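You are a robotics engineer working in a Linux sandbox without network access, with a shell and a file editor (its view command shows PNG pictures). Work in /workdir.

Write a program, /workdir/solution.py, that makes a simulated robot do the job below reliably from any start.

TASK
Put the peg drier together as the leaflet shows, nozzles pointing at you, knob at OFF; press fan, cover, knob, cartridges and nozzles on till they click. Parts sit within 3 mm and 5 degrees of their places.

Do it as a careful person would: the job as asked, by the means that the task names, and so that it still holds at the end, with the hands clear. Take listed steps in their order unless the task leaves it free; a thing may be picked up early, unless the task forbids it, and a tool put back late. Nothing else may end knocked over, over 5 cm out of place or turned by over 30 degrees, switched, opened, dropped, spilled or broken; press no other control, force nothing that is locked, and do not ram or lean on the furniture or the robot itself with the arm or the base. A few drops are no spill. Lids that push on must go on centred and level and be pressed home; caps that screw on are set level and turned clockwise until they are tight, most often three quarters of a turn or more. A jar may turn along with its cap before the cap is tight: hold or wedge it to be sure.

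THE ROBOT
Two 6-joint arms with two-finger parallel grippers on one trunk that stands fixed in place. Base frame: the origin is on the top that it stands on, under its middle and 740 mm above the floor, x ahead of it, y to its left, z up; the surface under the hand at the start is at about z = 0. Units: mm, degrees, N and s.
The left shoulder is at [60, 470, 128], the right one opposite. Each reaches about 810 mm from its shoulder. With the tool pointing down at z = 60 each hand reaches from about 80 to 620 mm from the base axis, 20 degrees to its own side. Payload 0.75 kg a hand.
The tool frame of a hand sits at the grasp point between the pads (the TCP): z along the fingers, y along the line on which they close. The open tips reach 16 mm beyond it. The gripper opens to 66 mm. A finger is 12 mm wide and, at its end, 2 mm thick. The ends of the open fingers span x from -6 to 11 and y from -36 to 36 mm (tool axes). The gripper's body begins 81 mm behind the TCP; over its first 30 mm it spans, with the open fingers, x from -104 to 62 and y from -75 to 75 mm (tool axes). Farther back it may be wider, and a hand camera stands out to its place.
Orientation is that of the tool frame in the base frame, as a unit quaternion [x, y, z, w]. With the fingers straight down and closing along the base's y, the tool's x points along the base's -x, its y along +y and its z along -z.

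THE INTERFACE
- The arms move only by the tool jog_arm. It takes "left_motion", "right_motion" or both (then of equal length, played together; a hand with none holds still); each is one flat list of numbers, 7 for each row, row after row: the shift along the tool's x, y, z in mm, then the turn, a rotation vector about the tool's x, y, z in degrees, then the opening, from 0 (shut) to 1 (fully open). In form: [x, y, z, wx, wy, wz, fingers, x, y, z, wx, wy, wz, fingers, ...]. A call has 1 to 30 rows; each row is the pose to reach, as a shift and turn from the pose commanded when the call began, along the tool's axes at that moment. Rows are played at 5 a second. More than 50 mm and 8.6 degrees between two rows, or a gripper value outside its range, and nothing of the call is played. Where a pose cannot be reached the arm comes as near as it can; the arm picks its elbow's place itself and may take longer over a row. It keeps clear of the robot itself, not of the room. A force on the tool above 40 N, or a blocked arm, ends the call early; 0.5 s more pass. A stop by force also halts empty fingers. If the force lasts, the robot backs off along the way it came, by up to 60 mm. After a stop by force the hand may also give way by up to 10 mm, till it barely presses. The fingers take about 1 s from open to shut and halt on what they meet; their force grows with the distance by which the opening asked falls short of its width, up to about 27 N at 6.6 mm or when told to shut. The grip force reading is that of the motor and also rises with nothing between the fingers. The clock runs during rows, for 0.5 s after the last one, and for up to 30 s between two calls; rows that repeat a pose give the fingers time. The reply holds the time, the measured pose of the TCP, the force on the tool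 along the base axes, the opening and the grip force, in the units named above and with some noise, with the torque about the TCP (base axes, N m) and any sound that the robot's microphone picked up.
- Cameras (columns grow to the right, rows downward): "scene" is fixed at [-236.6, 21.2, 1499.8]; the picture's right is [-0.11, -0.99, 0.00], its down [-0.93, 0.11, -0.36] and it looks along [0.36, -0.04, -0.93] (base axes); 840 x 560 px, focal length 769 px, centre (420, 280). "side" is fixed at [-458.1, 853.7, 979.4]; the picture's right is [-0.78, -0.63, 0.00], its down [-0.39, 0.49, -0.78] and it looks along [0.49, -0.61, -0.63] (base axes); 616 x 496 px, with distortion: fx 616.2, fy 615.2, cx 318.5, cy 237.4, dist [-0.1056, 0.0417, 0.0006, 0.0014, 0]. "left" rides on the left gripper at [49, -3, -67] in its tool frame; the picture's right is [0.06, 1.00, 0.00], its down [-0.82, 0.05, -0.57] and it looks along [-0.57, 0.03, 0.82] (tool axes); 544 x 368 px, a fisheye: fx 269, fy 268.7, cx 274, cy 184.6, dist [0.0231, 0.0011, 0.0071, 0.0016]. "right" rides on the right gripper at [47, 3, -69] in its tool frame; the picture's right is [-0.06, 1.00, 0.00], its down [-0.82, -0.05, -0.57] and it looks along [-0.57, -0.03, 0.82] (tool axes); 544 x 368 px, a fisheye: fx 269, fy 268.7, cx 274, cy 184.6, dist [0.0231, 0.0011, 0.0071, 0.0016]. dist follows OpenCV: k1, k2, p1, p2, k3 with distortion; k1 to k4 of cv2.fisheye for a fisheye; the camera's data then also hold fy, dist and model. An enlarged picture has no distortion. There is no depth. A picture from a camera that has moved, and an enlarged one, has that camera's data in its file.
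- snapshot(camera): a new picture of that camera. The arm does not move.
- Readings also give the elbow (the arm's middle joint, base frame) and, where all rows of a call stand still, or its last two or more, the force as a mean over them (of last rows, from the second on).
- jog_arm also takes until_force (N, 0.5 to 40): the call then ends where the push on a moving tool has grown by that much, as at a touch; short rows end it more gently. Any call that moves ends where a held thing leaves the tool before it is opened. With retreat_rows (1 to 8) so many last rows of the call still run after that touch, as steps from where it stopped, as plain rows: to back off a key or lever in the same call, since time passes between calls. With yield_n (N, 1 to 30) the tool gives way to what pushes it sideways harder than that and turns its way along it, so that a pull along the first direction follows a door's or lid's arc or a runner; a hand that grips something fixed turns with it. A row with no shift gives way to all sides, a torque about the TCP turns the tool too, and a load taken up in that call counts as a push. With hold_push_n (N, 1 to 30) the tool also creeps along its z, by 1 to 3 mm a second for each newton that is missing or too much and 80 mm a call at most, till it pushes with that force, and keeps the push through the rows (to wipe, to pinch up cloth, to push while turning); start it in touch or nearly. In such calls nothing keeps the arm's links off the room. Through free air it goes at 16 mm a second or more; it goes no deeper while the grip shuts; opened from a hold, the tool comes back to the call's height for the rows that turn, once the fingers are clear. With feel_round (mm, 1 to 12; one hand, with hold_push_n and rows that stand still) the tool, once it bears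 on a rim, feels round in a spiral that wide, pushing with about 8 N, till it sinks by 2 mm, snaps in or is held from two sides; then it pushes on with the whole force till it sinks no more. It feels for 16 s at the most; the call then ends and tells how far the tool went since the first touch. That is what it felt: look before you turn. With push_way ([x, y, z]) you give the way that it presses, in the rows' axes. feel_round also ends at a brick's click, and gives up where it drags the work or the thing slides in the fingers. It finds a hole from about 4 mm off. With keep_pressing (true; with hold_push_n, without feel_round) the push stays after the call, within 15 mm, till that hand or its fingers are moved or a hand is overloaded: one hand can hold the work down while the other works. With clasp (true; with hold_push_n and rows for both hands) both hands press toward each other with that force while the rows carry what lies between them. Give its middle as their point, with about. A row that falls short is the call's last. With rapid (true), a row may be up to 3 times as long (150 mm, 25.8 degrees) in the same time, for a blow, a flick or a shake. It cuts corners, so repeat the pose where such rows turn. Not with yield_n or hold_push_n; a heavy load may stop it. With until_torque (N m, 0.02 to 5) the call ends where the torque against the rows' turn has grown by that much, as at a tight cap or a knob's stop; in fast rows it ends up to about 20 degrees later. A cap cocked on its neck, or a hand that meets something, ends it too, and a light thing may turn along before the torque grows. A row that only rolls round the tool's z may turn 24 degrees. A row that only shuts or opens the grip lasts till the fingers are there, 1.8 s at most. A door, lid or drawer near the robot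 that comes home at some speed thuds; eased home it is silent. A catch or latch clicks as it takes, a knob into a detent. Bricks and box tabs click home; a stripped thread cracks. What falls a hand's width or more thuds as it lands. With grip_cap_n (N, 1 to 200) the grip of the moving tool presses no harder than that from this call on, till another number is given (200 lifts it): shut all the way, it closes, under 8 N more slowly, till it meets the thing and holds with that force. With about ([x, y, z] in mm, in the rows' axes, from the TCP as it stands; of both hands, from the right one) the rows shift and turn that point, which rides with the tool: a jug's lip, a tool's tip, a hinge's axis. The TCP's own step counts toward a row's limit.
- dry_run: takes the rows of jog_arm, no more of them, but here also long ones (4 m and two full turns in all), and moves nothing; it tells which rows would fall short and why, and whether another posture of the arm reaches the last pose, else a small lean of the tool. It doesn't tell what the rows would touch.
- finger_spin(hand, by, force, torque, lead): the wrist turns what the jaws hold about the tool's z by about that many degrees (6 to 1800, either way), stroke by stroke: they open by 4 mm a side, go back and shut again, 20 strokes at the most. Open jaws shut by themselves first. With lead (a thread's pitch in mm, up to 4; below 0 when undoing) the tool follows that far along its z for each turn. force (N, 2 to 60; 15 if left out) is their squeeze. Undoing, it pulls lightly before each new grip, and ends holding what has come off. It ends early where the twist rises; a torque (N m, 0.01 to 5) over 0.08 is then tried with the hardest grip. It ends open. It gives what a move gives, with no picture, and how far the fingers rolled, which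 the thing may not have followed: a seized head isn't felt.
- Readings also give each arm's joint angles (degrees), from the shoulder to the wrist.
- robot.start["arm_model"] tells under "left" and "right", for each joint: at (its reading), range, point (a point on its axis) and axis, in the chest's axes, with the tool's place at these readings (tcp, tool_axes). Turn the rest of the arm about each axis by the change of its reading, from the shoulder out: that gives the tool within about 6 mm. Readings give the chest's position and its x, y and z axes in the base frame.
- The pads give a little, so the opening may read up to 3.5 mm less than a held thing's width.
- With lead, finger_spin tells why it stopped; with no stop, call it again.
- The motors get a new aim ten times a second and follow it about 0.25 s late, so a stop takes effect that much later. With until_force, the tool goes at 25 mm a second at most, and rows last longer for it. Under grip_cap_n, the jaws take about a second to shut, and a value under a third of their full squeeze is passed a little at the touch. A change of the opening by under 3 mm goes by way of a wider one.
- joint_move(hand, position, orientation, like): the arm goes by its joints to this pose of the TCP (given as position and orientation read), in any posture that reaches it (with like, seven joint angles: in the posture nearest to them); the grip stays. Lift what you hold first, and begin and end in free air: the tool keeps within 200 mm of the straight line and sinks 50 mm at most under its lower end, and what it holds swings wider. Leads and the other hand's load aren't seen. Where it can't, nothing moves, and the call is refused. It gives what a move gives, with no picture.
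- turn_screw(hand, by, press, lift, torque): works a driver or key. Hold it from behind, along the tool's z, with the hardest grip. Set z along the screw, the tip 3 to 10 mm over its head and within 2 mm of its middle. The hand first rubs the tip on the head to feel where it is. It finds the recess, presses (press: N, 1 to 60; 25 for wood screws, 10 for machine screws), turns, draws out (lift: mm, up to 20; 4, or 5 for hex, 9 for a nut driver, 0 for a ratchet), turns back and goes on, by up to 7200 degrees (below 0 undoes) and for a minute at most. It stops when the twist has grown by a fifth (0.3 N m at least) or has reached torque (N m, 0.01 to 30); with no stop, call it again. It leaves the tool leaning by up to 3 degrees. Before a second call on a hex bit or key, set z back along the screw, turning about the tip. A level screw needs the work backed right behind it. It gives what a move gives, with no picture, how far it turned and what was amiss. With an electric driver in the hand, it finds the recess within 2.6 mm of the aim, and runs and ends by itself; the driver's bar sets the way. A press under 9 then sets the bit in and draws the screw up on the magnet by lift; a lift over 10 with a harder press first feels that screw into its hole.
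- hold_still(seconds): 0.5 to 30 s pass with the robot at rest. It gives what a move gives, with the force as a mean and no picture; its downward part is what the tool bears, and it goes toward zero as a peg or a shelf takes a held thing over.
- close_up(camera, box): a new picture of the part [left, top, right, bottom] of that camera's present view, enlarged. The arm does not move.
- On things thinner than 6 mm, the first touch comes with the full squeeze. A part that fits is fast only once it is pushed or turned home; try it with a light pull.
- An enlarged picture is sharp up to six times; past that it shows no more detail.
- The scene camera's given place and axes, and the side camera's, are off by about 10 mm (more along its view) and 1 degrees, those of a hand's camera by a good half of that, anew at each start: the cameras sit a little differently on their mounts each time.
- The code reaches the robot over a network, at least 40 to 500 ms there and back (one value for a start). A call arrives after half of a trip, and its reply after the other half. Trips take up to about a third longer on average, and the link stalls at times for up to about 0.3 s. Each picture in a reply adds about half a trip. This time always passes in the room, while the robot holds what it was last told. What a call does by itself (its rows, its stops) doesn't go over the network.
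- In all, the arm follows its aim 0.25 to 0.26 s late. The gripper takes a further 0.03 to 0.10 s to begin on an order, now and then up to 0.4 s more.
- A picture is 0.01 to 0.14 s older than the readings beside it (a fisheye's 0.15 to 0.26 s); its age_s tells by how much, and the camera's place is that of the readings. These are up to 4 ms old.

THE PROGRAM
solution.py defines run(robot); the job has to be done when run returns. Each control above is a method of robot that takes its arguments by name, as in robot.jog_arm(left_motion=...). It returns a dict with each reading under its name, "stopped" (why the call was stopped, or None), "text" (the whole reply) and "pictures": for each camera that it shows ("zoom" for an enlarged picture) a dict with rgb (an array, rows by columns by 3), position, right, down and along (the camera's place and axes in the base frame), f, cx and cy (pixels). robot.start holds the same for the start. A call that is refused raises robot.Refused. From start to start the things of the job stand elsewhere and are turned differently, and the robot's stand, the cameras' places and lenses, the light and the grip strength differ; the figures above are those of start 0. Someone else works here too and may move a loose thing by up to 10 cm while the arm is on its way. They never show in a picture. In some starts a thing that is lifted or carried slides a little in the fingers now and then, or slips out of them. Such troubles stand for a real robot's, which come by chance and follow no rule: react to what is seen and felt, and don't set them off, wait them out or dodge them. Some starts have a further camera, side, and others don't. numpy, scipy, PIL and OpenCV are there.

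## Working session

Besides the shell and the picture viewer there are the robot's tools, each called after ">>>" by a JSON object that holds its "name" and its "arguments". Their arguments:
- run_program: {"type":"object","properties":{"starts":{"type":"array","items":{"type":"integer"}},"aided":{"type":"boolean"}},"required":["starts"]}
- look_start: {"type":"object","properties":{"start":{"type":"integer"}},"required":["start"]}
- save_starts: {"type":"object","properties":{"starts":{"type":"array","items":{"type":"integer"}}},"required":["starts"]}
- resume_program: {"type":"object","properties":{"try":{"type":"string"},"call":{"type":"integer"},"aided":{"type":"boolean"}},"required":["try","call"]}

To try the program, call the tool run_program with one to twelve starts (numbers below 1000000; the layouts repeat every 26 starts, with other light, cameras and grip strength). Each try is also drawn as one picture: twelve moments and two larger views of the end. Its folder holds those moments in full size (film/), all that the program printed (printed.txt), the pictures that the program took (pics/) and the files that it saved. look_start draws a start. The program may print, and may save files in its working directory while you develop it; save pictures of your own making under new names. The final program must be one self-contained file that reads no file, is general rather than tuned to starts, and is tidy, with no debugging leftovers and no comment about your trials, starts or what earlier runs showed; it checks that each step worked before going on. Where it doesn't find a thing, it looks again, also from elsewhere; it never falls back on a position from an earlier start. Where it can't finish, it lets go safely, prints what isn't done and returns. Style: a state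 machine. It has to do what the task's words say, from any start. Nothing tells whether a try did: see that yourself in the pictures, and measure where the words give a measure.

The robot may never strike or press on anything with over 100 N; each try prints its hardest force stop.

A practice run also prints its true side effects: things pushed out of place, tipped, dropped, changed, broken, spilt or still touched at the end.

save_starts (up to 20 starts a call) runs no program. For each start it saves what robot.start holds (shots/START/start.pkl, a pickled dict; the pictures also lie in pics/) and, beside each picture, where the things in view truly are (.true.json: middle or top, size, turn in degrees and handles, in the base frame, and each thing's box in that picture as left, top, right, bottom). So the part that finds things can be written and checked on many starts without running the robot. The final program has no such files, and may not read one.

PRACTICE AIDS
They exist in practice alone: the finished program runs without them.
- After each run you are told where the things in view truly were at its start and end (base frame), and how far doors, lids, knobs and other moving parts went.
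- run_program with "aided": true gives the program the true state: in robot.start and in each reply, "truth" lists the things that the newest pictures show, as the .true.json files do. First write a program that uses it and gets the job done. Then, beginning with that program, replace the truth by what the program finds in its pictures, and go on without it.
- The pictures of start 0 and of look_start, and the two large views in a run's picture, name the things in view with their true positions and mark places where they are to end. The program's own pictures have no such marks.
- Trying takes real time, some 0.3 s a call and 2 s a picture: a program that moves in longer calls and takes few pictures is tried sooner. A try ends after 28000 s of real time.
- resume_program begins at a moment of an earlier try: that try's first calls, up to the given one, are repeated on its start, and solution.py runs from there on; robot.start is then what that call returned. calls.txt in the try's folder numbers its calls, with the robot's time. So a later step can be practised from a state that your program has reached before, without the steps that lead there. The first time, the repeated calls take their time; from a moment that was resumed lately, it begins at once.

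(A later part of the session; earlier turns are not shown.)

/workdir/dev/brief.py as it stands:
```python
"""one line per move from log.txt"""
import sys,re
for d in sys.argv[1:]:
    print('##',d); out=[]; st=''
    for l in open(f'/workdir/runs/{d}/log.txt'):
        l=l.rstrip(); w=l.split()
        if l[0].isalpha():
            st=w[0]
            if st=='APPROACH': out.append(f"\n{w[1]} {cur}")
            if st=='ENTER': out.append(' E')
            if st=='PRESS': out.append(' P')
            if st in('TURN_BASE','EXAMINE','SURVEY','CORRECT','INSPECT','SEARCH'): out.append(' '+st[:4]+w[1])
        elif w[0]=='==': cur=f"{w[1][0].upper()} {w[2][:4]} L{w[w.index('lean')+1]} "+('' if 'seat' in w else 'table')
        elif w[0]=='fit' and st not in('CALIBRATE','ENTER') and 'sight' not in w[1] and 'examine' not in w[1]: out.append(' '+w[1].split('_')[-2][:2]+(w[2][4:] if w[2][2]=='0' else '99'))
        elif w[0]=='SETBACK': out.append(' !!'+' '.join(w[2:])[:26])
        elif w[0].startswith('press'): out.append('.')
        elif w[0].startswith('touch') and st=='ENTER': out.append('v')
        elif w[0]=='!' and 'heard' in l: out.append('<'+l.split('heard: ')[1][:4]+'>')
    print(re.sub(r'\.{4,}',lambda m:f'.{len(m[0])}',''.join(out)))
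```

>>> {"name": "run_program", "arguments": {"starts": [4,9,10,17,18,20,24,5,23,7], "aided": true}}

```text
start 4: the program ran to its end; ended at 2361 s after 1590 calls; force stops 0; side effects: none; picture: runs/022_start4/film.png
truly, at the start (base frame, mm): peg drier base middle [241.0, 7.0, 38.0], turned -6.0 degrees; air filter middle [219.0, 208.0, 13.0], turned 132.0 degrees; drip tray middle [476.0, 230.0, 8.0], turned 86.0 degrees; drip tray middle [491.0, 380.0, 8.0], turned 126.0 degrees; riser tube middle [439.0, -170.0, 82.0], turned 46.0 degrees; riser tube middle [528.0, -341.0, 82.0], turned 97.0 degrees; riser tube middle [383.0, -546.0, 82.0], turned 33.0 degrees; riser tube middle [571.0, -421.0, 82.0], turned -68.0 degrees; fan wheel middle [144.0, 333.0, 16.0], turned -168.0 degrees; filter cover middle [228.0, 435.0, 13.0], turned 57.0 degrees; timer knob middle [254.0, -201.0, 10.0], turned 4.0 degrees; scent cartridge middle [73.0, -242.0, 20.0], turned 78.0 degrees; scent cartridge middle [185.0, -267.0, 20.0], turned 165.0 degrees; air nozzle middle [343.0, -193.0, 43.0], turned 38.0 degrees; air nozzle middle [228.0, -344.0, 43.0], turned -155.0 degrees; air nozzle middle [363.0, -368.0, 51.0], turned 13.0 degrees
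truly, at the end (base frame, mm): peg drier base middle [290.0, 31.0, 38.0], turned -92.0 degrees; air filter middle [335.0, 29.0, 68.0], turned 160.0 degrees; drip tray middle [287.0, -90.0, 70.0], turned -91.0 degrees; drip tray middle [294.0, 150.0, 70.0], turned 88.0 degrees; riser tube middle [343.0, 149.0, 124.0], turned 29.0 degrees; riser tube middle [237.0, -88.0, 124.0], turned 153.0 degrees; riser tube middle [337.0, -91.0, 124.0], turned 105.0 degrees; riser tube middle [244.0, 152.0, 124.0], turned 47.0 degrees; fan wheel middle [335.0, 29.0, 58.0], turned -34.0 degrees; filter cover middle [335.0, 29.0, 75.0], turned -109.0 degrees; timer knob middle [238.0, 32.0, 73.0], turned -90.0 degrees; scent cartridge middle [287.0, 89.0, 82.0], turned -91.0 degrees; scent cartridge middle [284.0, -27.0, 83.0], turned 89.0 degrees; air nozzle middle [227.0, -88.0, 230.0], turned -93.0 degrees; air nozzle middle [328.0, -89.0, 230.0], turned -94.0 degrees; air nozzle middle [234.0, 152.0, 230.0], turned -93.0 degrees
The drier is put together. calls 1590 t=2360 cpu=150 setbacks 2

start 9: the program ran to its end; ended at 1622 s after 1150 calls; force stops 0; side effects: none; picture: runs/022_start9/film.png
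truly, at the start (base frame, mm): peg drier base middle [296.0, -106.0, 38.0], turned -174.0 degrees; air filter middle [123.0, 323.0, 13.0], turned 116.0 degrees; drip tray middle [285.0, 131.0, 8.0], turned 156.0 degrees; drip tray middle [267.0, 390.0, 8.0], turned 2.0 degrees; riser tube middle [555.0, -284.0, 82.0], turned -92.0 degrees; riser tube middle [239.0, -462.0, 82.0], turned -102.0 degrees; riser tube middle [529.0, -424.0, 82.0], turned -174.0 degrees; riser tube middle [262.0, -258.0, 82.0], turned -16.0 degrees; fan wheel middle [445.0, 70.0, 16.0], turned 176.0 degrees; filter cover middle [155.0, 62.0, 13.0], turned -137.0 degrees; timer knob middle [175.0, -257.0, 10.0], turned 123.0 degrees; scent cartridge middle [85.0, -303.0, 20.0], turned 139.0 degrees; scent cartridge middle [601.0, -379.0, 20.0], turned 76.0 degrees; air nozzle middle [336.0, -280.0, 51.0], turned -81.0 degrees; air nozzle middle [334.0, -335.0, 51.0], turned -108.0 degrees; air nozzle middle [331.0, -399.0, 51.0], turned -85.0 degrees
truly, at the end (base frame, mm): peg drier base middle [305.0, -13.0, 38.0], turned -90.0 degrees; air filter middle [350.0, -12.0, 68.0], turned -33.0 degrees; drip tray middle [307.0, -132.0, 70.0], turned 90.0 degrees; drip tray middle [305.0, 107.0, 70.0], turned -90.0 degrees; riser tube middle [255.0, 106.0, 124.0], turned -67.0 degrees; riser tube middle [256.0, -133.0, 124.0], turned -131.0 degrees; riser tube middle [354.0, 107.0, 124.0], turned -65.0 degrees; riser tube middle [356.0, -133.0, 124.0], turned 0.0 degrees; fan wheel middle [350.0, -12.0, 58.0], turned -166.0 degrees; filter cover middle [350.0, -12.0, 75.0], turned -3.0 degrees; timer knob middle [253.0, -13.0, 73.0], turned -90.0 degrees; scent cartridge middle [300.0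, 45.0, 82.0], turned -90.0 degrees; scent cartridge middle [301.0, -71.0, 82.0], turned 90.0 degrees; air nozzle middle [346.0, -132.0, 230.0], turned -90.0 degrees; air nozzle middle [244.0, 106.0, 230.0], turned -90.0 degrees; air nozzle middle [345.0, 107.0, 230.0], turned -89.0 degrees
The drier is put together. calls 1150 t=1622 cpu=123 setbacks 2

start 10: the program ran to its end; ended at 1908 s after 1193 calls; force stops 0; side effects: none; picture: runs/022_start10/film.png
truly, at the start (base frame, mm): peg drier base middle [272.0, -45.0, 38.0], turned 179.0 degrees; air filter middle [252.0, 301.0, 13.0], turned -64.0 degrees; drip tray middle [564.0, 396.0, 8.0], turned -94.0 degrees; drip tray middle [379.0, 259.0, 8.0], turned 174.0 degrees; riser tube middle [214.0, -204.0, 82.0], turned 99.0 degrees; riser tube middle [543.0, -360.0, 82.0], turned -116.0 degrees; riser tube middle [664.0, -388.0, 82.0], turned -143.0 degrees; riser tube middle [280.0, -478.0, 82.0], turned 134.0 degrees; fan wheel middle [208.0, 383.0, 16.0], turned -86.0 degrees; filter cover middle [274.0, 168.0, 13.0], turned 125.0 degrees; timer knob middle [211.0, -350.0, 10.0], turned 1.0 degrees; scent cartridge middle [495.0, -68.0, 20.0], turned -114.0 degrees; scent cartridge middle [489.0, -532.0, 20.0], turned 81.0 degrees; air nozzle middle [303.0, -231.0, 43.0], turned 39.0 degrees; air nozzle middle [360.0, -325.0, 51.0], turned -103.0 degrees; air nozzle middle [276.0, -447.0, 15.0], turned -71.0 degrees
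truly, at the end (base frame, mm): peg drier base middle [307.0, 20.0, 38.0], turned -90.0 degrees; air filter middle [351.0, 21.0, 68.0], turned 125.0 degrees; drip tray middle [307.0, -99.0, 70.0], turned 90.0 degrees; drip tray middle [307.0, 141.0, 70.0], turned -90.0 degrees; riser tube middle [357.0, -100.0, 124.0], turned 83.0 degrees; riser tube middle [356.0, 140.0, 124.0], turned -25.0 degrees; riser tube middle [256.0, 139.0, 124.0], turned -52.0 degrees; riser tube middle [257.0, -100.0, 124.0], turned -106.0 degrees; fan wheel middle [352.0, 20.0, 58.0], turned 109.0 degrees; filter cover middle [352.0, 20.0, 75.0], turned 20.0 degrees; timer knob middle [255.0, 20.0, 73.0], turned -90.0 degrees; scent cartridge middle [302.0, 78.0, 82.0], turned -89.0 degrees; scent cartridge middle [302.0, -38.0, 82.0], turned -90.0 degrees; air nozzle middle [348.0, -99.0, 230.0], turned -89.0 degrees; air nozzle middle [247.0, -100.0, 230.0], turned -90.0 degrees; air nozzle middle [346.0, 140.0, 230.0], turned -90.0 degrees
The drier is put together. calls 1193 t=1908 cpu=131 setbacks 2

start 17: the program ran to its end; ended at 1876 s after 1273 calls; force stops 0; side effects: none; picture: runs/022_start17/film.png
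truly, at the start (base frame, mm): peg drier base middle [329.0, -16.0, 38.0], turned 4.0 degrees; air filter middle [229.0, 189.0, 13.0], turned -176.0 degrees; drip tray middle [415.0, 157.0, 8.0], turned -89.0 degrees; drip tray middle [536.0, 337.0, 8.0], turned 71.0 degrees; riser tube middle [520.0, -540.0, 82.0], turned -33.0 degrees; riser tube middle [279.0, -202.0, 82.0], turned -6.0 degrees; riser tube middle [663.0, -312.0, 82.0], turned 42.0 degrees; riser tube middle [340.0, -533.0, 82.0], turned -88.0 degrees; fan wheel middle [363.0, 265.0, 16.0], turned 49.0 degrees; filter cover middle [104.0, 212.0, 13.0], turned -136.0 degrees; timer knob middle [226.0, -314.0, 10.0], turned -156.0 degrees; scent cartridge middle [237.0, -454.0, 20.0], turned 179.0 degrees; scent cartridge middle [600.0, -269.0, 20.0], turned 82.0 degrees; air nozzle middle [372.0, -173.0, 43.0], turned 120.0 degrees; air nozzle middle [287.0, -317.0, 15.0], turned -64.0 degrees; air nozzle middle [364.0, -401.0, 51.0], turned -78.0 degrees
truly, at the end (base frame, mm): peg drier base middle [298.0, 29.0, 38.0], turned -90.0 degrees; air filter middle [343.0, 28.0, 68.0], turned 99.0 degrees; drip tray middle [299.0, 149.0, 70.0], turned 89.0 degrees; drip tray middle [297.0, -91.0, 70.0], turned 90.0 degrees; riser tube middle [247.0, -91.0, 124.0], turned 42.0 degrees; riser tube middle [347.0, -92.0, 124.0], turned 7.0 degrees; riser tube middle [349.0, 148.0, 124.0], turned -109.0 degrees; riser tube middle [249.0, 149.0, 124.0], turned 64.0 degrees; fan wheel middle [343.0, 28.0, 58.0], turned 125.0 degrees; filter cover middle [343.0, 28.0, 75.0], turned -45.0 degrees; timer knob middle [246.0, 29.0, 73.0], turned -92.0 degrees; scent cartridge middle [293.0, -29.0, 82.0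], turned 90.0 degrees; scent cartridge middle [294.0, 87.0, 82.0], turned 90.0 degrees; air nozzle middle [339.0, 148.0, 230.0], turned -91.0 degrees; air nozzle middle [239.0, 150.0, 230.0], turned -90.0 degrees; air nozzle middle [337.0, -91.0, 230.0], turned -90.0 degrees
The drier is put together. calls 1273 t=1876 cpu=136 setbacks 3

start 18: the program ran to its end; ended at 1782 s after 1272 calls; force stops 0; side effects: none; picture: runs/022_start18/film.png
truly, at the start (base frame, mm): peg drier base middle [390.0, 31.0, 38.0], turned 103.0 degrees; air filter middle [545.0, 387.0, 13.0], turned 161.0 degrees; drip tray middle [92.0, 194.0, 8.0], turned -56.0 degrees; drip tray middle [363.0, 342.0, 8.0], turned -12.0 degrees; riser tube middle [562.0, -353.0, 82.0], turned 2.0 degrees; riser tube middle [492.0, -168.0, 48.0], turned 164.0 degrees; riser tube middle [581.0, -457.0, 82.0], turned -102.0 degrees; riser tube middle [188.0, -367.0, 82.0], turned -142.0 degrees; fan wheel middle [217.0, 401.0, 16.0], turned -166.0 degrees; filter cover middle [214.0, 33.0, 13.0], turned -178.0 degrees; timer knob middle [232.0, -225.0, 10.0], turned 127.0 degrees; scent cartridge middle [186.0, -148.0, 20.0], turned 10.0 degrees; scent cartridge middle [541.0, -549.0, 20.0], turned 74.0 degrees; air nozzle middle [240.0, -258.0, 15.0], turned -30.0 degrees; air nozzle middle [285.0, -353.0, 43.0], turned 94.0 degrees; air nozzle middle [370.0, -396.0, 51.0], turned -82.0 degrees
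truly, at the end (base frame, mm): peg drier base middle [305.0, 31.0, 38.0], turned -96.0 degrees; air filter middle [350.0, 26.0, 68.0], turned 33.0 degrees; drip tray middle [319.0, 150.0, 70.0], turned 84.0 degrees; drip tray middle [293.0, -88.0, 70.0], turned 84.0 degrees; riser tube middle [342.0, -94.0, 124.0], turned 42.0 degrees; riser tube middle [268.0, 155.0, 124.0], turned 148.0 degrees; riser tube middle [368.0, 144.0, 124.0], turned 12.0 degrees; riser tube middle [243.0, -84.0, 124.0], turned 141.0 degrees; fan wheel middle [350.0, 26.0, 58.0], turned -68.0 degrees; filter cover middle [350.0, 26.0, 75.0], turned -4.0 degrees; timer knob middle [254.0, 36.0, 73.0], turned -96.0 degrees; scent cartridge middle [294.0, -27.0, 83.0], turned -96.0 degrees; scent cartridge middle [306.0, 89.0, 83.0], turned -95.0 degrees; air nozzle middle [358.0, 145.0, 231.0], turned -96.0 degrees; air nozzle middle [233.0, -82.0, 230.0], turned -96.0 degrees; air nozzle middle [332.0, -93.0, 230.0], turned -96.0 degrees
The drier is put together. calls 1272 t=1782 cpu=169 setbacks 4

start 20: the program ran to its end; ended at 1713 s after 1286 calls; force stops 0; side effects: none; picture: runs/022_start20/film.png
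truly, at the start (base frame, mm): peg drier base middle [328.0, -65.0, 38.0], turned -178.0 degrees; air filter middle [288.0, 223.0, 13.0], turned 62.0 degrees; drip tray middle [372.0, 108.0, 8.0], turned 99.0 degrees; drip tray middle [322.0, 376.0, 8.0], turned -44.0 degrees; riser tube middle [237.0, -223.0, 82.0], turned 82.0 degrees; riser tube middle [680.0, -379.0, 82.0], turned 137.0 degrees; riser tube middle [65.0, -295.0, 82.0], turned -50.0 degrees; riser tube middle [401.0, -448.0, 90.0], turned 144.0 degrees; fan wheel middle [196.0, 135.0, 16.0], turned 27.0 degrees; filter cover middle [142.0, 249.0, 13.0], turned -172.0 degrees; timer knob middle [85.0, -142.0, 10.0], turned -58.0 degrees; scent cartridge middle [325.0, -476.0, 20.0], turned 150.0 degrees; scent cartridge middle [178.0, -401.0, 20.0], turned -39.0 degrees; air nozzle middle [383.0, -261.0, 51.0], turned 74.0 degrees; air nozzle middle [184.0, -338.0, 43.0], turned 134.0 degrees; air nozzle middle [319.0, -404.0, 43.0], turned -4.0 degrees
truly, at the end (base frame, mm): peg drier base middle [344.0, -16.0, 38.0], turned -88.0 degrees; air filter middle [388.0, -13.0, 68.0], turned -86.0 degrees; drip tray middle [339.0, 104.0, 70.0], turned 92.0 degrees; drip tray middle [349.0, -136.0, 70.0], turned -87.0 degrees; riser tube middle [399.0, -134.0, 124.0], turned 70.0 degrees; riser tube middle [289.0, 102.0, 124.0], turned -174.0 degrees; riser tube middle [299.0, -138.0, 124.0], turned 59.0 degrees; riser tube middle [389.0, 107.0, 124.0], turned -84.0 degrees; fan wheel middle [389.0, -14.0, 58.0], turned 15.0 degrees; filter cover middle [389.0, -14.0, 75.0], turned 71.0 degrees; timer knob middle [292.0, -18.0, 73.0], turned -86.0 degrees; scent cartridge middle [336.0, 42.0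, 82.0], turned 92.0 degrees; scent cartridge middle [342.0, -74.0, 82.0], turned 92.0 degrees; air nozzle middle [389.0, -134.0, 230.0], turned -87.0 degrees; air nozzle middle [279.0, 102.0, 231.0], turned -88.0 degrees; air nozzle middle [379.0, 106.0, 230.0], turned -88.0 degrees
The drier is put together. calls 1286 t=1712 cpu=161 setbacks 5

start 24: the program ran to its end; ended at 1743 s after 1110 calls; force stops 0; side effects: none; picture: runs/022_start24/film.png
truly, at the start (base frame, mm): peg drier base middle [325.0, 79.0, 38.0], turned -1.0 degrees; air filter middle [268.0, 447.0, 13.0], turned -40.0 degrees; drip tray middle [429.0, 284.0, 8.0], turned -113.0 degrees; drip tray middle [411.0, 461.0, 8.0], turned -25.0 degrees; riser tube middle [363.0, -69.0, 82.0], turned -87.0 degrees; riser tube middle [178.0, -214.0, 82.0], turned 68.0 degrees; riser tube middle [235.0, -318.0, 82.0], turned -144.0 degrees; riser tube middle [667.0, -425.0, 82.0], turned 116.0 degrees; fan wheel middle [121.0, 228.0, 16.0], turned 141.0 degrees; filter cover middle [33.0, 331.0, 13.0], turned -77.0 degrees; timer knob middle [162.0, -118.0, 10.0], turned -160.0 degrees; scent cartridge middle [107.0, -299.0, 20.0], turned 36.0 degrees; scent cartridge middle [258.0, -127.0, 20.0], turned -119.0 degrees; air nozzle middle [195.0, -235.0, 15.0], turned 125.0 degrees; air nozzle middle [376.0, -235.0, 51.0], turned -106.0 degrees; air nozzle middle [219.0, -412.0, 43.0], turned -112.0 degrees
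truly, at the end (base frame, mm): peg drier base middle [314.0, 78.0, 38.0], turned -88.0 degrees; air filter middle [358.0, 79.0, 68.0], turned -128.0 degrees; drip tray middle [311.0, 198.0, 70.0], turned -89.0 degrees; drip tray middle [317.0, -42.0, 70.0], turned -89.0 degrees; riser tube middle [367.0, -41.0, 124.0], turned -70.0 degrees; riser tube middle [267.0, -44.0, 124.0], turned -21.0 degrees; riser tube middle [360.0, 199.0, 124.0], turned -115.0 degrees; riser tube middle [261.0, 196.0, 124.0], turned -107.0 degrees; fan wheel middle [359.0, 79.0, 58.0], turned 54.0 degrees; filter cover middle [359.0, 79.0, 75.0], turned 174.0 degrees; timer knob middle [262.0, 76.0, 73.0], turned -89.0 degrees; scent cartridge middle [310.0, 20.0, 82.0], turned 92.0 degrees; scent cartridge middle [307.0, 136.0, 83.0], turned -88.0 degrees; air nozzle middle [350.0, 199.0, 230.0], turned -88.0 degrees; air nozzle middle [357.0, -41.0, 230.0], turned -89.0 degrees; air nozzle middle [250.0, 196.0, 230.0], turned -89.0 degrees
The drier is put together. calls 1110 t=1743 cpu=118 setbacks 2

start 5: the program ran to its end; ended at 1122 s after 666 calls; force stops 0; side effects: none; picture: runs/022_start5/film.png
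truly, at the start (base frame, mm): peg drier base middle [268.0, -17.0, 38.0], turned -91.0 degrees; air filter middle [294.0, 216.0, 13.0], turned -140.0 degrees; drip tray middle [450.0, 215.0, 8.0], turned -100.0 degrees; drip tray middle [492.0, 405.0, 8.0], turned 1.0 degrees; riser tube middle [506.0, 32.0, 82.0], turned -145.0 degrees; riser tube middle [578.0, -407.0, 82.0], turned 119.0 degrees; riser tube middle [274.0, -599.0, 18.0], turned 87.0 degrees; riser tube middle [415.0, -549.0, 82.0], turned 30.0 degrees; fan wheel middle [253.0, 411.0, 16.0], turned -33.0 degrees; filter cover middle [206.0, 259.0, 13.0], turned 13.0 degrees; timer knob middle [281.0, -328.0, 10.0], turned -132.0 degrees; scent cartridge middle [431.0, -126.0, 20.0], turned 176.0 degrees; scent cartridge middle [228.0, -215.0, 20.0], turned 47.0 degrees; air nozzle middle [289.0, -294.0, 23.0], turned 61.0 degrees; air nozzle middle [378.0, -324.0, 51.0], turned -104.0 degrees; air nozzle middle [243.0, -432.0, 43.0], turned -63.0 degrees
truly, at the end (base frame, mm): peg drier base middle [268.0, -17.0, 38.0], turned -91.0 degrees; air filter middle [312.0, -17.0, 68.0], turned 39.0 degrees; drip tray middle [450.0, 215.0, 8.0], turned -100.0 degrees; drip tray middle [492.0, 405.0, 8.0], turned 1.0 degrees; riser tube middle [506.0, 32.0, 82.0], turned -145.0 degrees; riser tube middle [578.0, -407.0, 82.0], turned 119.0 degrees; riser tube middle [274.0, -599.0, 18.0], turned 87.0 degrees; riser tube middle [415.0, -549.0, 82.0], turned 30.0 degrees; fan wheel middle [313.0, -18.0, 58.0], turned 58.0 degrees; filter cover middle [313.0, -18.0, 75.0], turned 148.0 degrees; timer knob middle [281.0, -328.0, 10.0], turned -132.0 degrees; scent cartridge middle [263.0, 41.0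, 83.0], turned 89.0 degrees; scent cartridge middle [261.0, -75.0, 82.0], turned -91.0 degrees; air nozzle middle [289.0, -294.0, 23.0], turned 61.0 degrees; air nozzle middle [486.0, -547.0, 15.0], turned -120.0 degrees; air nozzle middle [243.0, -432.0, 43.0], turned -63.0 degrees
atch_edges(view,model,pose,1.0)
  File "/workdir/dev/lib.py", line 490, in match_edges
    for channel, points, normals in edges_of(view, model, pose):
                                    ~~~~~~~~^^^^^^^^^^^^^^^^^^^
  File "/workdir/dev/lib.py", line 472, in edges_of
    sets = [(model.shade, *outline(view, model, pose))] if model.shade else []
                           ~~~~~~~^^^^^^^^^^^^^^^^^^^
  File "/workdir/dev/lib.py", line 466, in outline
    free = sample(cover, outside[None])[0] == 0
           ~~~~~~^^^^^^^^^^^^^^^^^^^^^^
  File "/workdir/dev/lib.py", line 363, in sample
    return cv2.remap(image, x, y, cv2.INTER_LINEAR, borderMode=cv2.BORDER_CONSTANT)
           ~~~~~~~~~^^^^^^^^^^^^^^^^^^^^^^^^^^^^^^^^^^^^^^^^^^^^^^^^^^^^^^^^^^^^^^^
cv2.error: OpenCV(4.12.0) /io/opencv/modules/imgproc/src/imgwarp.cpp:1703: error: (-215:Assertion failed) !_map1.empty() in function 'remap'


PLAN: no knob can be brought to its place calls 666 t=1122 cpu=230 setbacks 25

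start 23: the program ran to its end; ended at 1562 s after 1075 calls; force stops 0; side effects: none; picture: runs/022_start23/film.png
truly, at the start (base frame, mm): peg drier base middle [359.0, -48.0, 38.0], turned -90.0 degrees; air filter middle [221.0, 377.0, 13.0], turned -175.0 degrees; drip tray middle [421.0, 176.0, 8.0], turned -91.0 degrees; drip tray middle [410.0, 425.0, 8.0], turned 3.0 degrees; riser tube middle [598.0, -426.0, 82.0], turned -178.0 degrees; riser tube middle [527.0, -365.0, 82.0], turned -61.0 degrees; riser tube middle [339.0, -567.0, 82.0], turned 148.0 degrees; riser tube middle [506.0, -558.0, 18.0], turned 40.0 degrees; fan wheel middle [266.0, 154.0, 16.0], turned -98.0 degrees; filter cover middle [159.0, 32.0, 13.0], turned -114.0 degrees; timer knob middle [106.0, -127.0, 10.0], turned 18.0 degrees; scent cartridge middle [181.0, -90.0, 20.0], turned -67.0 degrees; scent cartridge middle [172.0, -363.0, 20.0], turned -5.0 degrees; air nozzle middle [208.0, -242.0, 15.0], turned -40.0 degrees; air nozzle middle [332.0, -339.0, 51.0], turned -105.0 degrees; air nozzle middle [332.0, -403.0, 51.0], turned -82.0 degrees
truly, at the end (base frame, mm): peg drier base middle [359.0, -48.0, 38.0], turned -90.0 degrees; air filter middle [403.0, -48.0, 68.0], turned 0.0 degrees; drip tray middle [359.0, -167.0, 70.0], turned 90.0 degrees; drip tray middle [359.0, 73.0, 70.0], turned 90.0 degrees; riser tube middle [309.0, 73.0, 124.0], turned -150.0 degrees; riser tube middle [409.0, 72.0, 124.0], turned 45.0 degrees; riser tube middle [408.0, -168.0, 124.0], turned -89.0 degrees; riser tube middle [308.0, -168.0, 124.0], turned -62.0 degrees; fan wheel middle [404.0, -48.0, 58.0], turned -58.0 degrees; filter cover middle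 [404.0, -48.0, 75.0], turned -144.0 degrees; timer knob middle [307.0, -47.0, 73.0], turned -91.0 degrees; scent cartridge middle [354.0, 10.0, 82.0], turned -91.0 degrees; scent cartridge middle [353.0, -106.0, 82.0], turned 89.0 degrees; air nozzle middle [298.0, -167.0, 230.0], turned -90.0 degrees; air nozzle middle [398.0, -167.0, 230.0], turned -91.0 degrees; air nozzle middle [299.0, 73.0, 230.0], turned -90.0 degrees
The drier is put together. calls 1075 t=1562 cpu=148 setbacks 2

start 7: the program ran to its end; ended at 2651 s after 1274 calls; force stops 0; side effects: none; picture: runs/022_start7/film.png
truly, at the start (base frame, mm): peg drier base middle [312.0, 4.0, 38.0], turned -92.0 degrees; air filter middle [102.0, 103.0, 13.0], turned 106.0 degrees; drip tray middle [318.0, 228.0, 8.0], turned -87.0 degrees; drip tray middle [320.0, 328.0, 8.0], turned -92.0 degrees; riser tube middle [131.0, -184.0, 82.0], turned 34.0 degrees; riser tube middle [580.0, -291.0, 82.0], turned -72.0 degrees; riser tube middle [415.0, -405.0, 90.0], turned 19.0 degrees; riser tube middle [190.0, -280.0, 82.0], turned -75.0 degrees; fan wheel middle [321.0, 519.0, 16.0], turned 45.0 degrees; filter cover middle [153.0, 258.0, 13.0], turned 103.0 degrees; timer knob middle [251.0, -282.0, 10.0], turned -70.0 degrees; scent cartridge middle [187.0, -399.0, 20.0], turned -80.0 degrees; scent cartridge middle [487.0, -337.0, 20.0], turned -78.0 degrees; air nozzle middle [220.0, -208.0, 43.0], turned 82.0 degrees; air nozzle middle [320.0, -282.0, 51.0], turned -105.0 degrees; air nozzle middle [354.0, -376.0, 51.0], turned -2.0 degrees
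truly, at the end (base frame, mm): peg drier base middle [311.0, 3.0, 38.0], turned -92.0 degrees; air filter middle [356.0, 1.0, 68.0], turned -105.0 degrees; drip tray middle [316.0, 123.0, 70.0], turned 88.0 degrees; drip tray middle [308.0, -116.0, 70.0], turned -92.0 degrees; riser tube middle [357.0, -119.0, 124.0], turned -58.0 degrees; riser tube middle [257.0, -115.0, 124.0], turned -28.0 degrees; riser tube middle [423.0, -406.0, 90.0], turned 3.0 degrees; riser tube middle [366.0, 121.0, 124.0], turned 10.0 degrees; fan wheel middle [356.0, 1.0, 58.0], turned -167.0 degrees; filter cover middle [356.0, 1.0, 75.0], turned -33.0 degrees; timer knob middle [259.0, 5.0, 73.0], turned -93.0 degrees; scent cartridge middle [304.0, -55.0, 82.0], turned 88.0 degrees; scent cartridge middle [308.0, 61.0, 82.0], turned -92.0 degrees; air nozzle middle [220.0, -208.0, 43.0], turned 82.0 degrees; air nozzle middle [320.0, -282.0, 51.0], turned -105.0 degrees; air nozzle middle [354.0, -376.0, 51.0], turned -2.0 degrees
Not done: tube, nozzle, nozzle, nozzle, nozzle calls 1274 t=2651 cpu=1078 setbacks 45
```

```bash
cd /workdir && python dev/brief.py 022_start5 | cut -c1-600; python dev/brief.py 022_start7 | cut -c1-500 | tail -32; for s in 4 9 10 17 18 20 24 23; do echo "# $s"; grep -B0 "SETBACK\|^CORRECT\|heard: thud" runs/022_start$s/log.txt | cut -c1-120; done
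```

```text
## 022_start5
## 022_start7
 SURV#61 SEAR#73
#73 L fan L12  he96 ba93 Ev P..<snap>.. ch00 ch00
#110 L filt L12  he90 ba76 Evvvv he80 he80 ba78 Evv P.4 ch79 ch81
#225 L cove L12  he99 ba80 Ev P.4<snap>.. ch99 ch26
#265 R cart L12  he72 he78 ba90 Ev P..<snap>.. ch99 ch92
#305 R cart L0 table he99.
#336 L cart L0  he83 ba92 Evvv P.7<snap>.. ch99 ch95
#410 R knob L-48 table he95.
#435 R knob L0  he98 ba83 Evvvv P.<snap>.. ch99 ch99
#509 L tray L0 table he95.
#538 R tray L12  he95 ba99 Ev P.4 ch95 ch96
#577 L tray L25  he99 ba99 Ev P.4 ch99 ch99
#615 R tube L-12  !!fingers did not shut on th SURV#628 SEAR#639
#639 R tube L-12  he94 se82 Ev P.8 ch97 ch50
#682 R tube L-35  he96 se68 Evvvv he97 se71 Evvvvv he97 se68 Evv P.5 !!tube does not go home #853 SURV#855 SEAR#865 he94.
#882 L tube L-25  he84 se74 Ev P.6 ch85 ch49
#920 R tube L25  he92 se63 Ev P.9 ch93 ch45 EXAM#963 !!tube is not where it was # SURV#971 SEAR#982
#986 R tube L-35  !!tube is not where it was # SURV#992 SEAR#1003 !!tube can be brought to its SURV#1009 SEAR#1020 EXAM#1024 !!tube is not where it was # SURV#1032 SEAR#1043 !!tube can be brought to its SURV#1052 SEAR#1062 !!tube can be brought to its SURV#1067 SEAR#1078 EXAM#1091 !!tube is not where it was # SURV#1099 SEAR#1110 EXAM#1120 !!tube is not where it was # SURV#1130 SEAR#1141 !!tube can be brought to its SURV#1163 SEAR#1174
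#1188 R tube L35  !!tube is not where it was # SURV#1194 SEAR#1206 EXAM#1210 !!tube is not where it was # SURV#1218 SEAR#1229 !!tube can be brought to its SURV#1239 SEAR#1250 !!tube can be brought to its
# 4
  SETBACK the tray does not go home #719
--
  SETBACK the tray does not go home #982
# 9
  SETBACK the fingers are not on the collars #155
--
  SETBACK the filter does not sit in its place #297
# 10
  SETBACK stopped in row 2 (left hand): the held thing left the tool; the commanded pose is now the measured one #163
--
  SETBACK the filter does not sit in its place #292
--
CORRECT #929 t=1453
# 17
  SETBACK the filter does not sit in its place #262
--
  SETBACK the filter does not sit in its place #326
--
  SETBACK the filter does not sit in its place #402
# 18
  SETBACK the fingers are not on the collars #165
--
  SETBACK the fingers are not on the collars #272
--
  SETBACK a pose was out of reach #1057
--
  SETBACK no clear way for the right arm #1060
# 20
  SETBACK stopped in row 3 (left hand): the held thing left the tool; the commanded pose is now the measured one #139
--
  SETBACK the filter does not sit in its place #310
--
  SETBACK the filter does not sit in its place #394
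--
  SETBACK stopped in row 11 (left hand): the held thing left the tool; the commanded pose is now the measured one #651
--
  SETBACK the tray is not where it was #671
# 24
  SETBACK stopped in row 9 (left hand): the held thing left the tool; the commanded pose is now the measured one #540
--
  SETBACK stopped in row 6 (left hand): the held thing left the tool; the commanded pose is now the measured one #563
--
CORRECT #1094 t=1715
# 23
  SETBACK stopped in row 6 (left hand): the held thing left the tool; the commanded pose is now the measured one #329
--
  SETBACK stopped in row 1 (right hand): the held thing left the tool; the commanded pose is now the measured one #713
--
CORRECT #1060 t=1538Traceback (most recent call last):
  File "/workdir/dev/brief.py", line 7, in <module>
    if l[0].isalpha():
       ~^^^
IndexError: string index out of range
```

```bash
cd /workdir && cat src/c_vision.py
```

```text
# ---------------------------------------------------------------- fitting shapes to pictures

HUES = {"orange": (0.86, 0.51), "red": (1.0, 0.04), "green": (-0.7, 0.71), "teal": (-0.99, -0.1),
        "wood": (0.61, 0.79)}


def camera_pose(picture):
    axes = np.stack([picture["right"], picture["down"], picture["along"]], 1)
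    pose = shift(*picture["position"])
    pose[:3, :3] = Rotation.from_matrix(axes).as_matrix()
    return pose


def white_of(picture):
    """The colour of the bright grey surfaces, which fill most of any wide picture."""
    pixels = picture["rgb"][::4, ::4].reshape(-1, 3).astype(np.float32)
    grey = pixels.mean(1)
    return np.median(pixels[(grey >= np.percentile(grey, 60)) & (grey <= np.percentile(grey, 90))], 0)


def sample(image, pixels):
    x, y = pixels.astype(np.float32).transpose(2, 0, 1)
    return cv2.remap(image, x, y, cv2.INTER_LINEAR, borderMode=cv2.BORDER_CONSTANT)


class View:
    """An undistorted picture, the pose of its camera, and the bodies that may block its sight."""

    def __init__(self, rgb, f, centre, pose, screens=()):
        self.rgb, self.f, self.centre, self.pose, self.screens = rgb, f, centre, pose, list(screens)
        self.size, self.channels = np.array(rgb.shape[1::-1]), {}
        self.known = cv2.erode(np.uint8(rgb[..., 0] > 0), np.ones((7, 7)), borderValue=0)

    @classmethod
    def of(cls, picture, pose, white):
        rgb = picture["rgb"].astype(np.float32) / white
        rgb = (cv2.GaussianBlur(rgb, (0, 0), 0.8) + 1e-3) * picture.get("known", 1)
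        return cls(rgb, picture["f"], np.array([picture["cx"], picture["cy"]]) - 0.5, pose)

    def part(self, pixels, border, shrink=1.0):
        """The part of the view that holds the pixels, made smaller by a factor."""
        low, high = np.floor(pixels.min(0) - border), np.ceil(pixels.max(0) + border)
        rgb = cv2.warpAffine(self.rgb, np.column_stack([np.eye(2), -low]), (high - low).astype(int),
                             flags=cv2.INTER_NEAREST)
        rgb = cv2.resize(rgb, None, fx=shrink, fy=shrink, interpolation=cv2.INTER_AREA)
        return View(rgb, self.f * shrink, (self.centre - low + 0.5) * shrink - 0.5, self.pose, self.screens)

    @property
    def eye(self):
        return place_of(self.pose)

    def depths(self, points):
        return np.maximum((points - self.eye) @ self.pose[:3, Z], 1.0)

    def pixels(self, points):
        return (points - self.eye) @ self.pose[:3, :2] * (self.f / self.depths(points))[..., None] + self.centre

    def shows(self, points):
        return sample(self.known, self.pixels(points)[None])[0] > 0

    def scale_at(self, point):
        """The size of a pixel there."""
        return self.depths(point) / self.f

    def point_at(self, pixel, height):
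        """Where the line of sight through a pixel reaches the given height."""
        ray = self.pose[:3, :3] @ np.append((pixel - self.centre) / self.f, 1)
        return self.eye + ray * (height - self.eye[Z]) / min(ray[Z], -1e-3)

    def channel(self, name):
        """How strongly each pixel shows one of the hues, or else its brightness."""
        if name not in self.channels:
            red, green, blue = cv2.split(self.rgb)
            grey = (red + green + blue) / 3
            if name in HUES:
                u, v = HUES[name]
                along, across = (red - green) * u + (green - blue) * v, (red - green) * v - (green - blue) * u
                self.channels[name] = np.clip((along - 2 * np.abs(across)) / (grey + 0.1), 0, 0.7)
            else:
                self.channels[name] = np.log(grey + 0.15)
        return self.channels[name]

    def silhouette(self, solids, border=0):
        """The pixels that the solids cover, and those within a border."""
        cover = np.zeros(self.size[::-1], np.uint8)
        for solid in solids:
            if self.depths(solid.corners).min() > 1:
                hull = cv2.convexHull(np.int32(self.pixels(solid.corners).clip(-1e5, 1e5) * 16))
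                cv2.fillConvexPoly(cover, hull, 1, shift=4)
        return cv2.dilate(cover, np.ones((2 * int(border) + 1,) * 2)) > 0

    def hidden(self, points, solids, margin):
        """Which of the points lie behind any of the solids."""
        near = points + unit(self.eye - points) * (1 + 2 * max(margin, 0))
        low, high = np.minimum(points.min(0), self.eye) - margin, np.maximum(points.max(0), self.eye) + margin
        hidden = np.zeros(len(points), bool)
        for solid in solids:
            if (solid.high > low).all() and (solid.low < high).all():
                size = norm(solid.high - solid.low) / 2 + 2 * abs(margin)
                close = norm(np.cross((solid.high + solid.low) / 2 - self.eye, unit(near - self.eye))) < size
                hidden[close] |= solid.hides(self.eye, near[close], margin)
        return hidden


def outline(view, model, pose):
    """Evenly spaced points on a thing's outline, and the outline's normals there."""
    cover = np.zeros(view.size[::-1], np.uint8)
    spacing = norm(np.ptp(view.pixels(carry(pose, model.corners)).clip(0, view.size), axis=0)) / 70 + 0.5
    points, tangents = [], []
    for solid in model.solids:
        corners = carry(pose, solid.corners)
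        pixels = view.pixels(corners).clip(-1e4, 1e4)
        order = cv2.convexHull(pixels.astype(np.float32), returnPoints=False)[:, 0]
        cv2.fillConvexPoly(cover, (pixels[order] * 16).astype(np.int32), 1, shift=4)
        order = np.append(order, order[0])
        corners = corners[order]
        sides = np.diff(corners, axis=0)
        ends = np.append(0, norm(np.diff(pixels[order], axis=0)).cumsum())
        stations = np.arange(0.5, ends[-1], max(spacing, ends[-1] / 400))
        index = np.searchsorted(ends, stations) - 1
        points += [corners[index] + sides[index] * ((stations - ends[index]) / np.diff(ends)[index])[:, None]]
        tangents += [sides[index]]
    points = np.vstack(points)
    normals = unit(np.cross(np.vstack(tangents), points - view.eye))
    outside = view.pixels(points) + 2 * unit(normals @ view.pose[:3, :2])
    free = sample(cover, outside[None])[0] == 0
    return points[free], normals[free]


def edges_of(view, model, pose, screened=True):
    """Yields the edges that should show, for each channel, as points and normals from strong to weak."""
    sets = [(model.shade, *outline(view, model, pose))] if model.shade else []
    for channel, marks in model.marks.items():
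        points, across, facing, sight = np.hsplit(posed(pose, marks), [3, 6, 9])
        back = unit(view.eye - points)
        lean = (back * across).sum(1)
        seen = ((back * facing).sum(1) > 0.25) & (lean >= sight[:, 0]) & (lean <= sight[:, 1])
        sets += [(channel, points[seen], unit(np.cross(np.cross(facing, across), back))[seen])]
    for channel, points, normals in sets:
        seen = view.shows(points) if screened and len(points) else np.ones(len(points), bool)
        if screened and seen.any():
            seen[seen] = ~view.hidden(points[seen], view.screens, 1.5)
        if seen.any():
            yield channel, points[seen], normals[seen]


def match_edges(view, model, pose, reach):
    """For each edge point: place, normal, offset to the edge in the picture, its strength and mm per pixel."""
    matches = [np.zeros((0, 9))]
    for channel, points, normals in edges_of(view, model, pose):
        ways = normals @ view.pose[:3, :2]
        scales = view.scale_at(points) * norm(ways)
        span = int(np.clip(reach / np.median(scales), 3, 60))
        steps = np.arange(-span - 2, span + 3)
        pixels = view.pixels(points)[:, None] + unit(ways)[:, None] * steps[:, None]
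        profile = sample(view.channel(channel), pixels.clip(0, view.size - 1))
        drop = profile[:, :-2] - profile[:, 2:]
        if channel == "any":
            drop = np.abs(drop)
        before, peak, after = drop[:, :-2], drop[:, 1:-1], drop[:, 2:]
        steps = steps[2:-2]
        merit = np.sqrt(peak.clip(0)) * np.exp(-0.5 * (steps / (0.7 * span)) ** 2) * (peak >= before) * (peak >= after)
        best = np.arange(len(points)), merit.argmax(1)
        bend = np.minimum(before[best] - 2 * peak[best] + after[best], -1e-6)
        offsets = (steps[best[1]] + (0.5 * (before[best] - after[best]) / bend).clip(-0.5, 0.5)) * scales
        strength = (peak[best] / (0.08 if channel in HUES else 0.05) - 0.25).clip(0, 1) * (merit[best] > 0)
        matches += [np.column_stack([points, normals, offsets, strength, scales])]
    return np.vstack(matches)


def converge(views, model, pivot, local, spread, reach, motion):
    """Matches edges and corrects the pose in turn, within an ever shorter reach."""
    prior, pose, agreement = np.diag(1 / spread ** 2), pivot @ pose_of(motion) @ local, 0.0
    for width in [*np.geomspace(reach, 1.0, 2 + int(np.log2(reach) * 1.5)), 1.0]:
        matches = np.vstack([match_edges(view, model, pose, width) for view in views])
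        if len(matches) < 12:
            return pose, 0.0
        points, normals, (offsets, strength, scales) = matches[:, :3], matches[:, 3:6], matches[:, 6:].T
        normals = normals @ pivot[:3, :3]
        slopes = np.hstack([normals, np.radians(np.cross(carry(inv(pivot), points) - motion[:3], normals))])
        noise = np.hypot(0.15, 0.4 * scales)
        trust = strength / noise ** 2 * min(1.0, 40 * len(views) / len(matches))
        step = np.zeros(6)
        for slack in (1.0, 0.5, 0.3, 0.2):
            weights = trust / (1 + ((slopes @ step - offsets) / np.maximum(slack * width, 1.5 * noise)) ** 2) ** 2
            step = np.linalg.solve(slopes.T * weights @ slopes + prior, slopes.T @ (weights * offsets) - prior @ motion)
        motion = motion + step
        pose = pivot @ pose_of(motion) @ local
        agreement = np.mean(strength * (np.abs(slopes @ step - offsets) < np.hypot(0.5, scales)))
    return pose, agreement


def best_of(fits):
    return max(fits, key=lambda entry: entry[1])


def fit(views, model, pose, spread, reach, pivot=None, tries=5):
    """Moves a pose till the model's edges lie on those in the views; gives it, and the share that do.

    `spread` tells how far the pose may be off along and about the axes of `pivot`, which is upright and in
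    the thing's middle if left out. Edges are first sought within `reach`, from up to `tries` first guesses.
    """
    if pivot is None:
        pivot = shift(*carry(pose, [model.middle])[0])
    spread, best = np.asarray(spread, float), (pose, 0.0)
    scatter = np.minimum(spread, [reach] * 3 + [np.degrees(reach / model.radius)] * 3)
    guesses = np.vstack([np.zeros(6), np.random.default_rng(0).normal(size=(tries - 1, 6)) * scatter * 0.7])
    for guess in guesses:
        best = best_of([best, converge(views, model, pivot, inv(pivot) @ pose, spread, reach, guess)])
        if best[1] > 0.93:
            break
    return best


def doubled(ways):
    """Directions in a picture with their angles doubled, so that opposite ones become the same."""
    x, y = ways[..., X], ways[..., Y]
    return np.stack([x * x - y * y, 2 * x * y], -1) / (np.hypot(x, y)[..., None] + 1e-6)


def search(view, model, poses, radius, blanks=()):
    """Slides each pose over the table, up to `radius`, to where it fits best; gives them best first.

    Edges that lie on any of the solids in `blanks` do not count.
    """
    middles = carry(poses, [model.middle])[:, 0]
    scale = view.scale_at(middles[0])
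    shrink = min(1.0, scale / np.clip(model.radius / 40, 0.8, 2.5))
    span = int(radius / scale * shrink) + 1
    corners = view.pixels(carry(poses, model.corners[::1 + len(model.corners) // 60])).reshape(-1, 2)
    small = view.part(corners.clip(-view.size / 2, 1.5 * view.size), (span + 4) / shrink, shrink)
    counted, fields, ranked = small.known & ~small.silhouette(blanks, 2), {}, []
    for pose, middle in zip(poses, middles):
        scores, count = np.zeros((2 * span + 1,) * 2), 0
        for channel, points, normals in edges_of(small, model, pose, screened=False):
            if channel not in fields:
                slope = np.dstack(np.gradient(cv2.GaussianBlur(small.channel(channel), (0, 0), 0.8))[::-1])
                fall = -slope * (counted / (norm(slope) + 0.025))[..., None]
                fields[channel] = np.float32(doubled(fall) if channel == "any" else fall)
            stencil = np.zeros((*(small.size[::-1] - 2 * span), 2), np.float32)
            ways = unit(normals @ view.pose[:3, :2])
            x, y = (small.pixels(points).round() - span).clip(0, small.size - 2 * span - 1).astype(int).T
            np.add.at(stencil, (y, x), doubled(ways) if channel == "any" else ways)
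            scores, count = scores + cv2.matchTemplate(fields[channel], stencil, cv2.TM_CCORR), count + len(points)
        _, best, _, slide = cv2.minMaxLoc(scores)
        moved = small.point_at(small.pixels(middle) + slide - span, middle[Z])
        ranked += [(best / (count + 20), shift(*(moved - middle)) @ pose)]
    return [pose for _, pose in sorted(ranked, key=lambda entry: -entry[0])]
```

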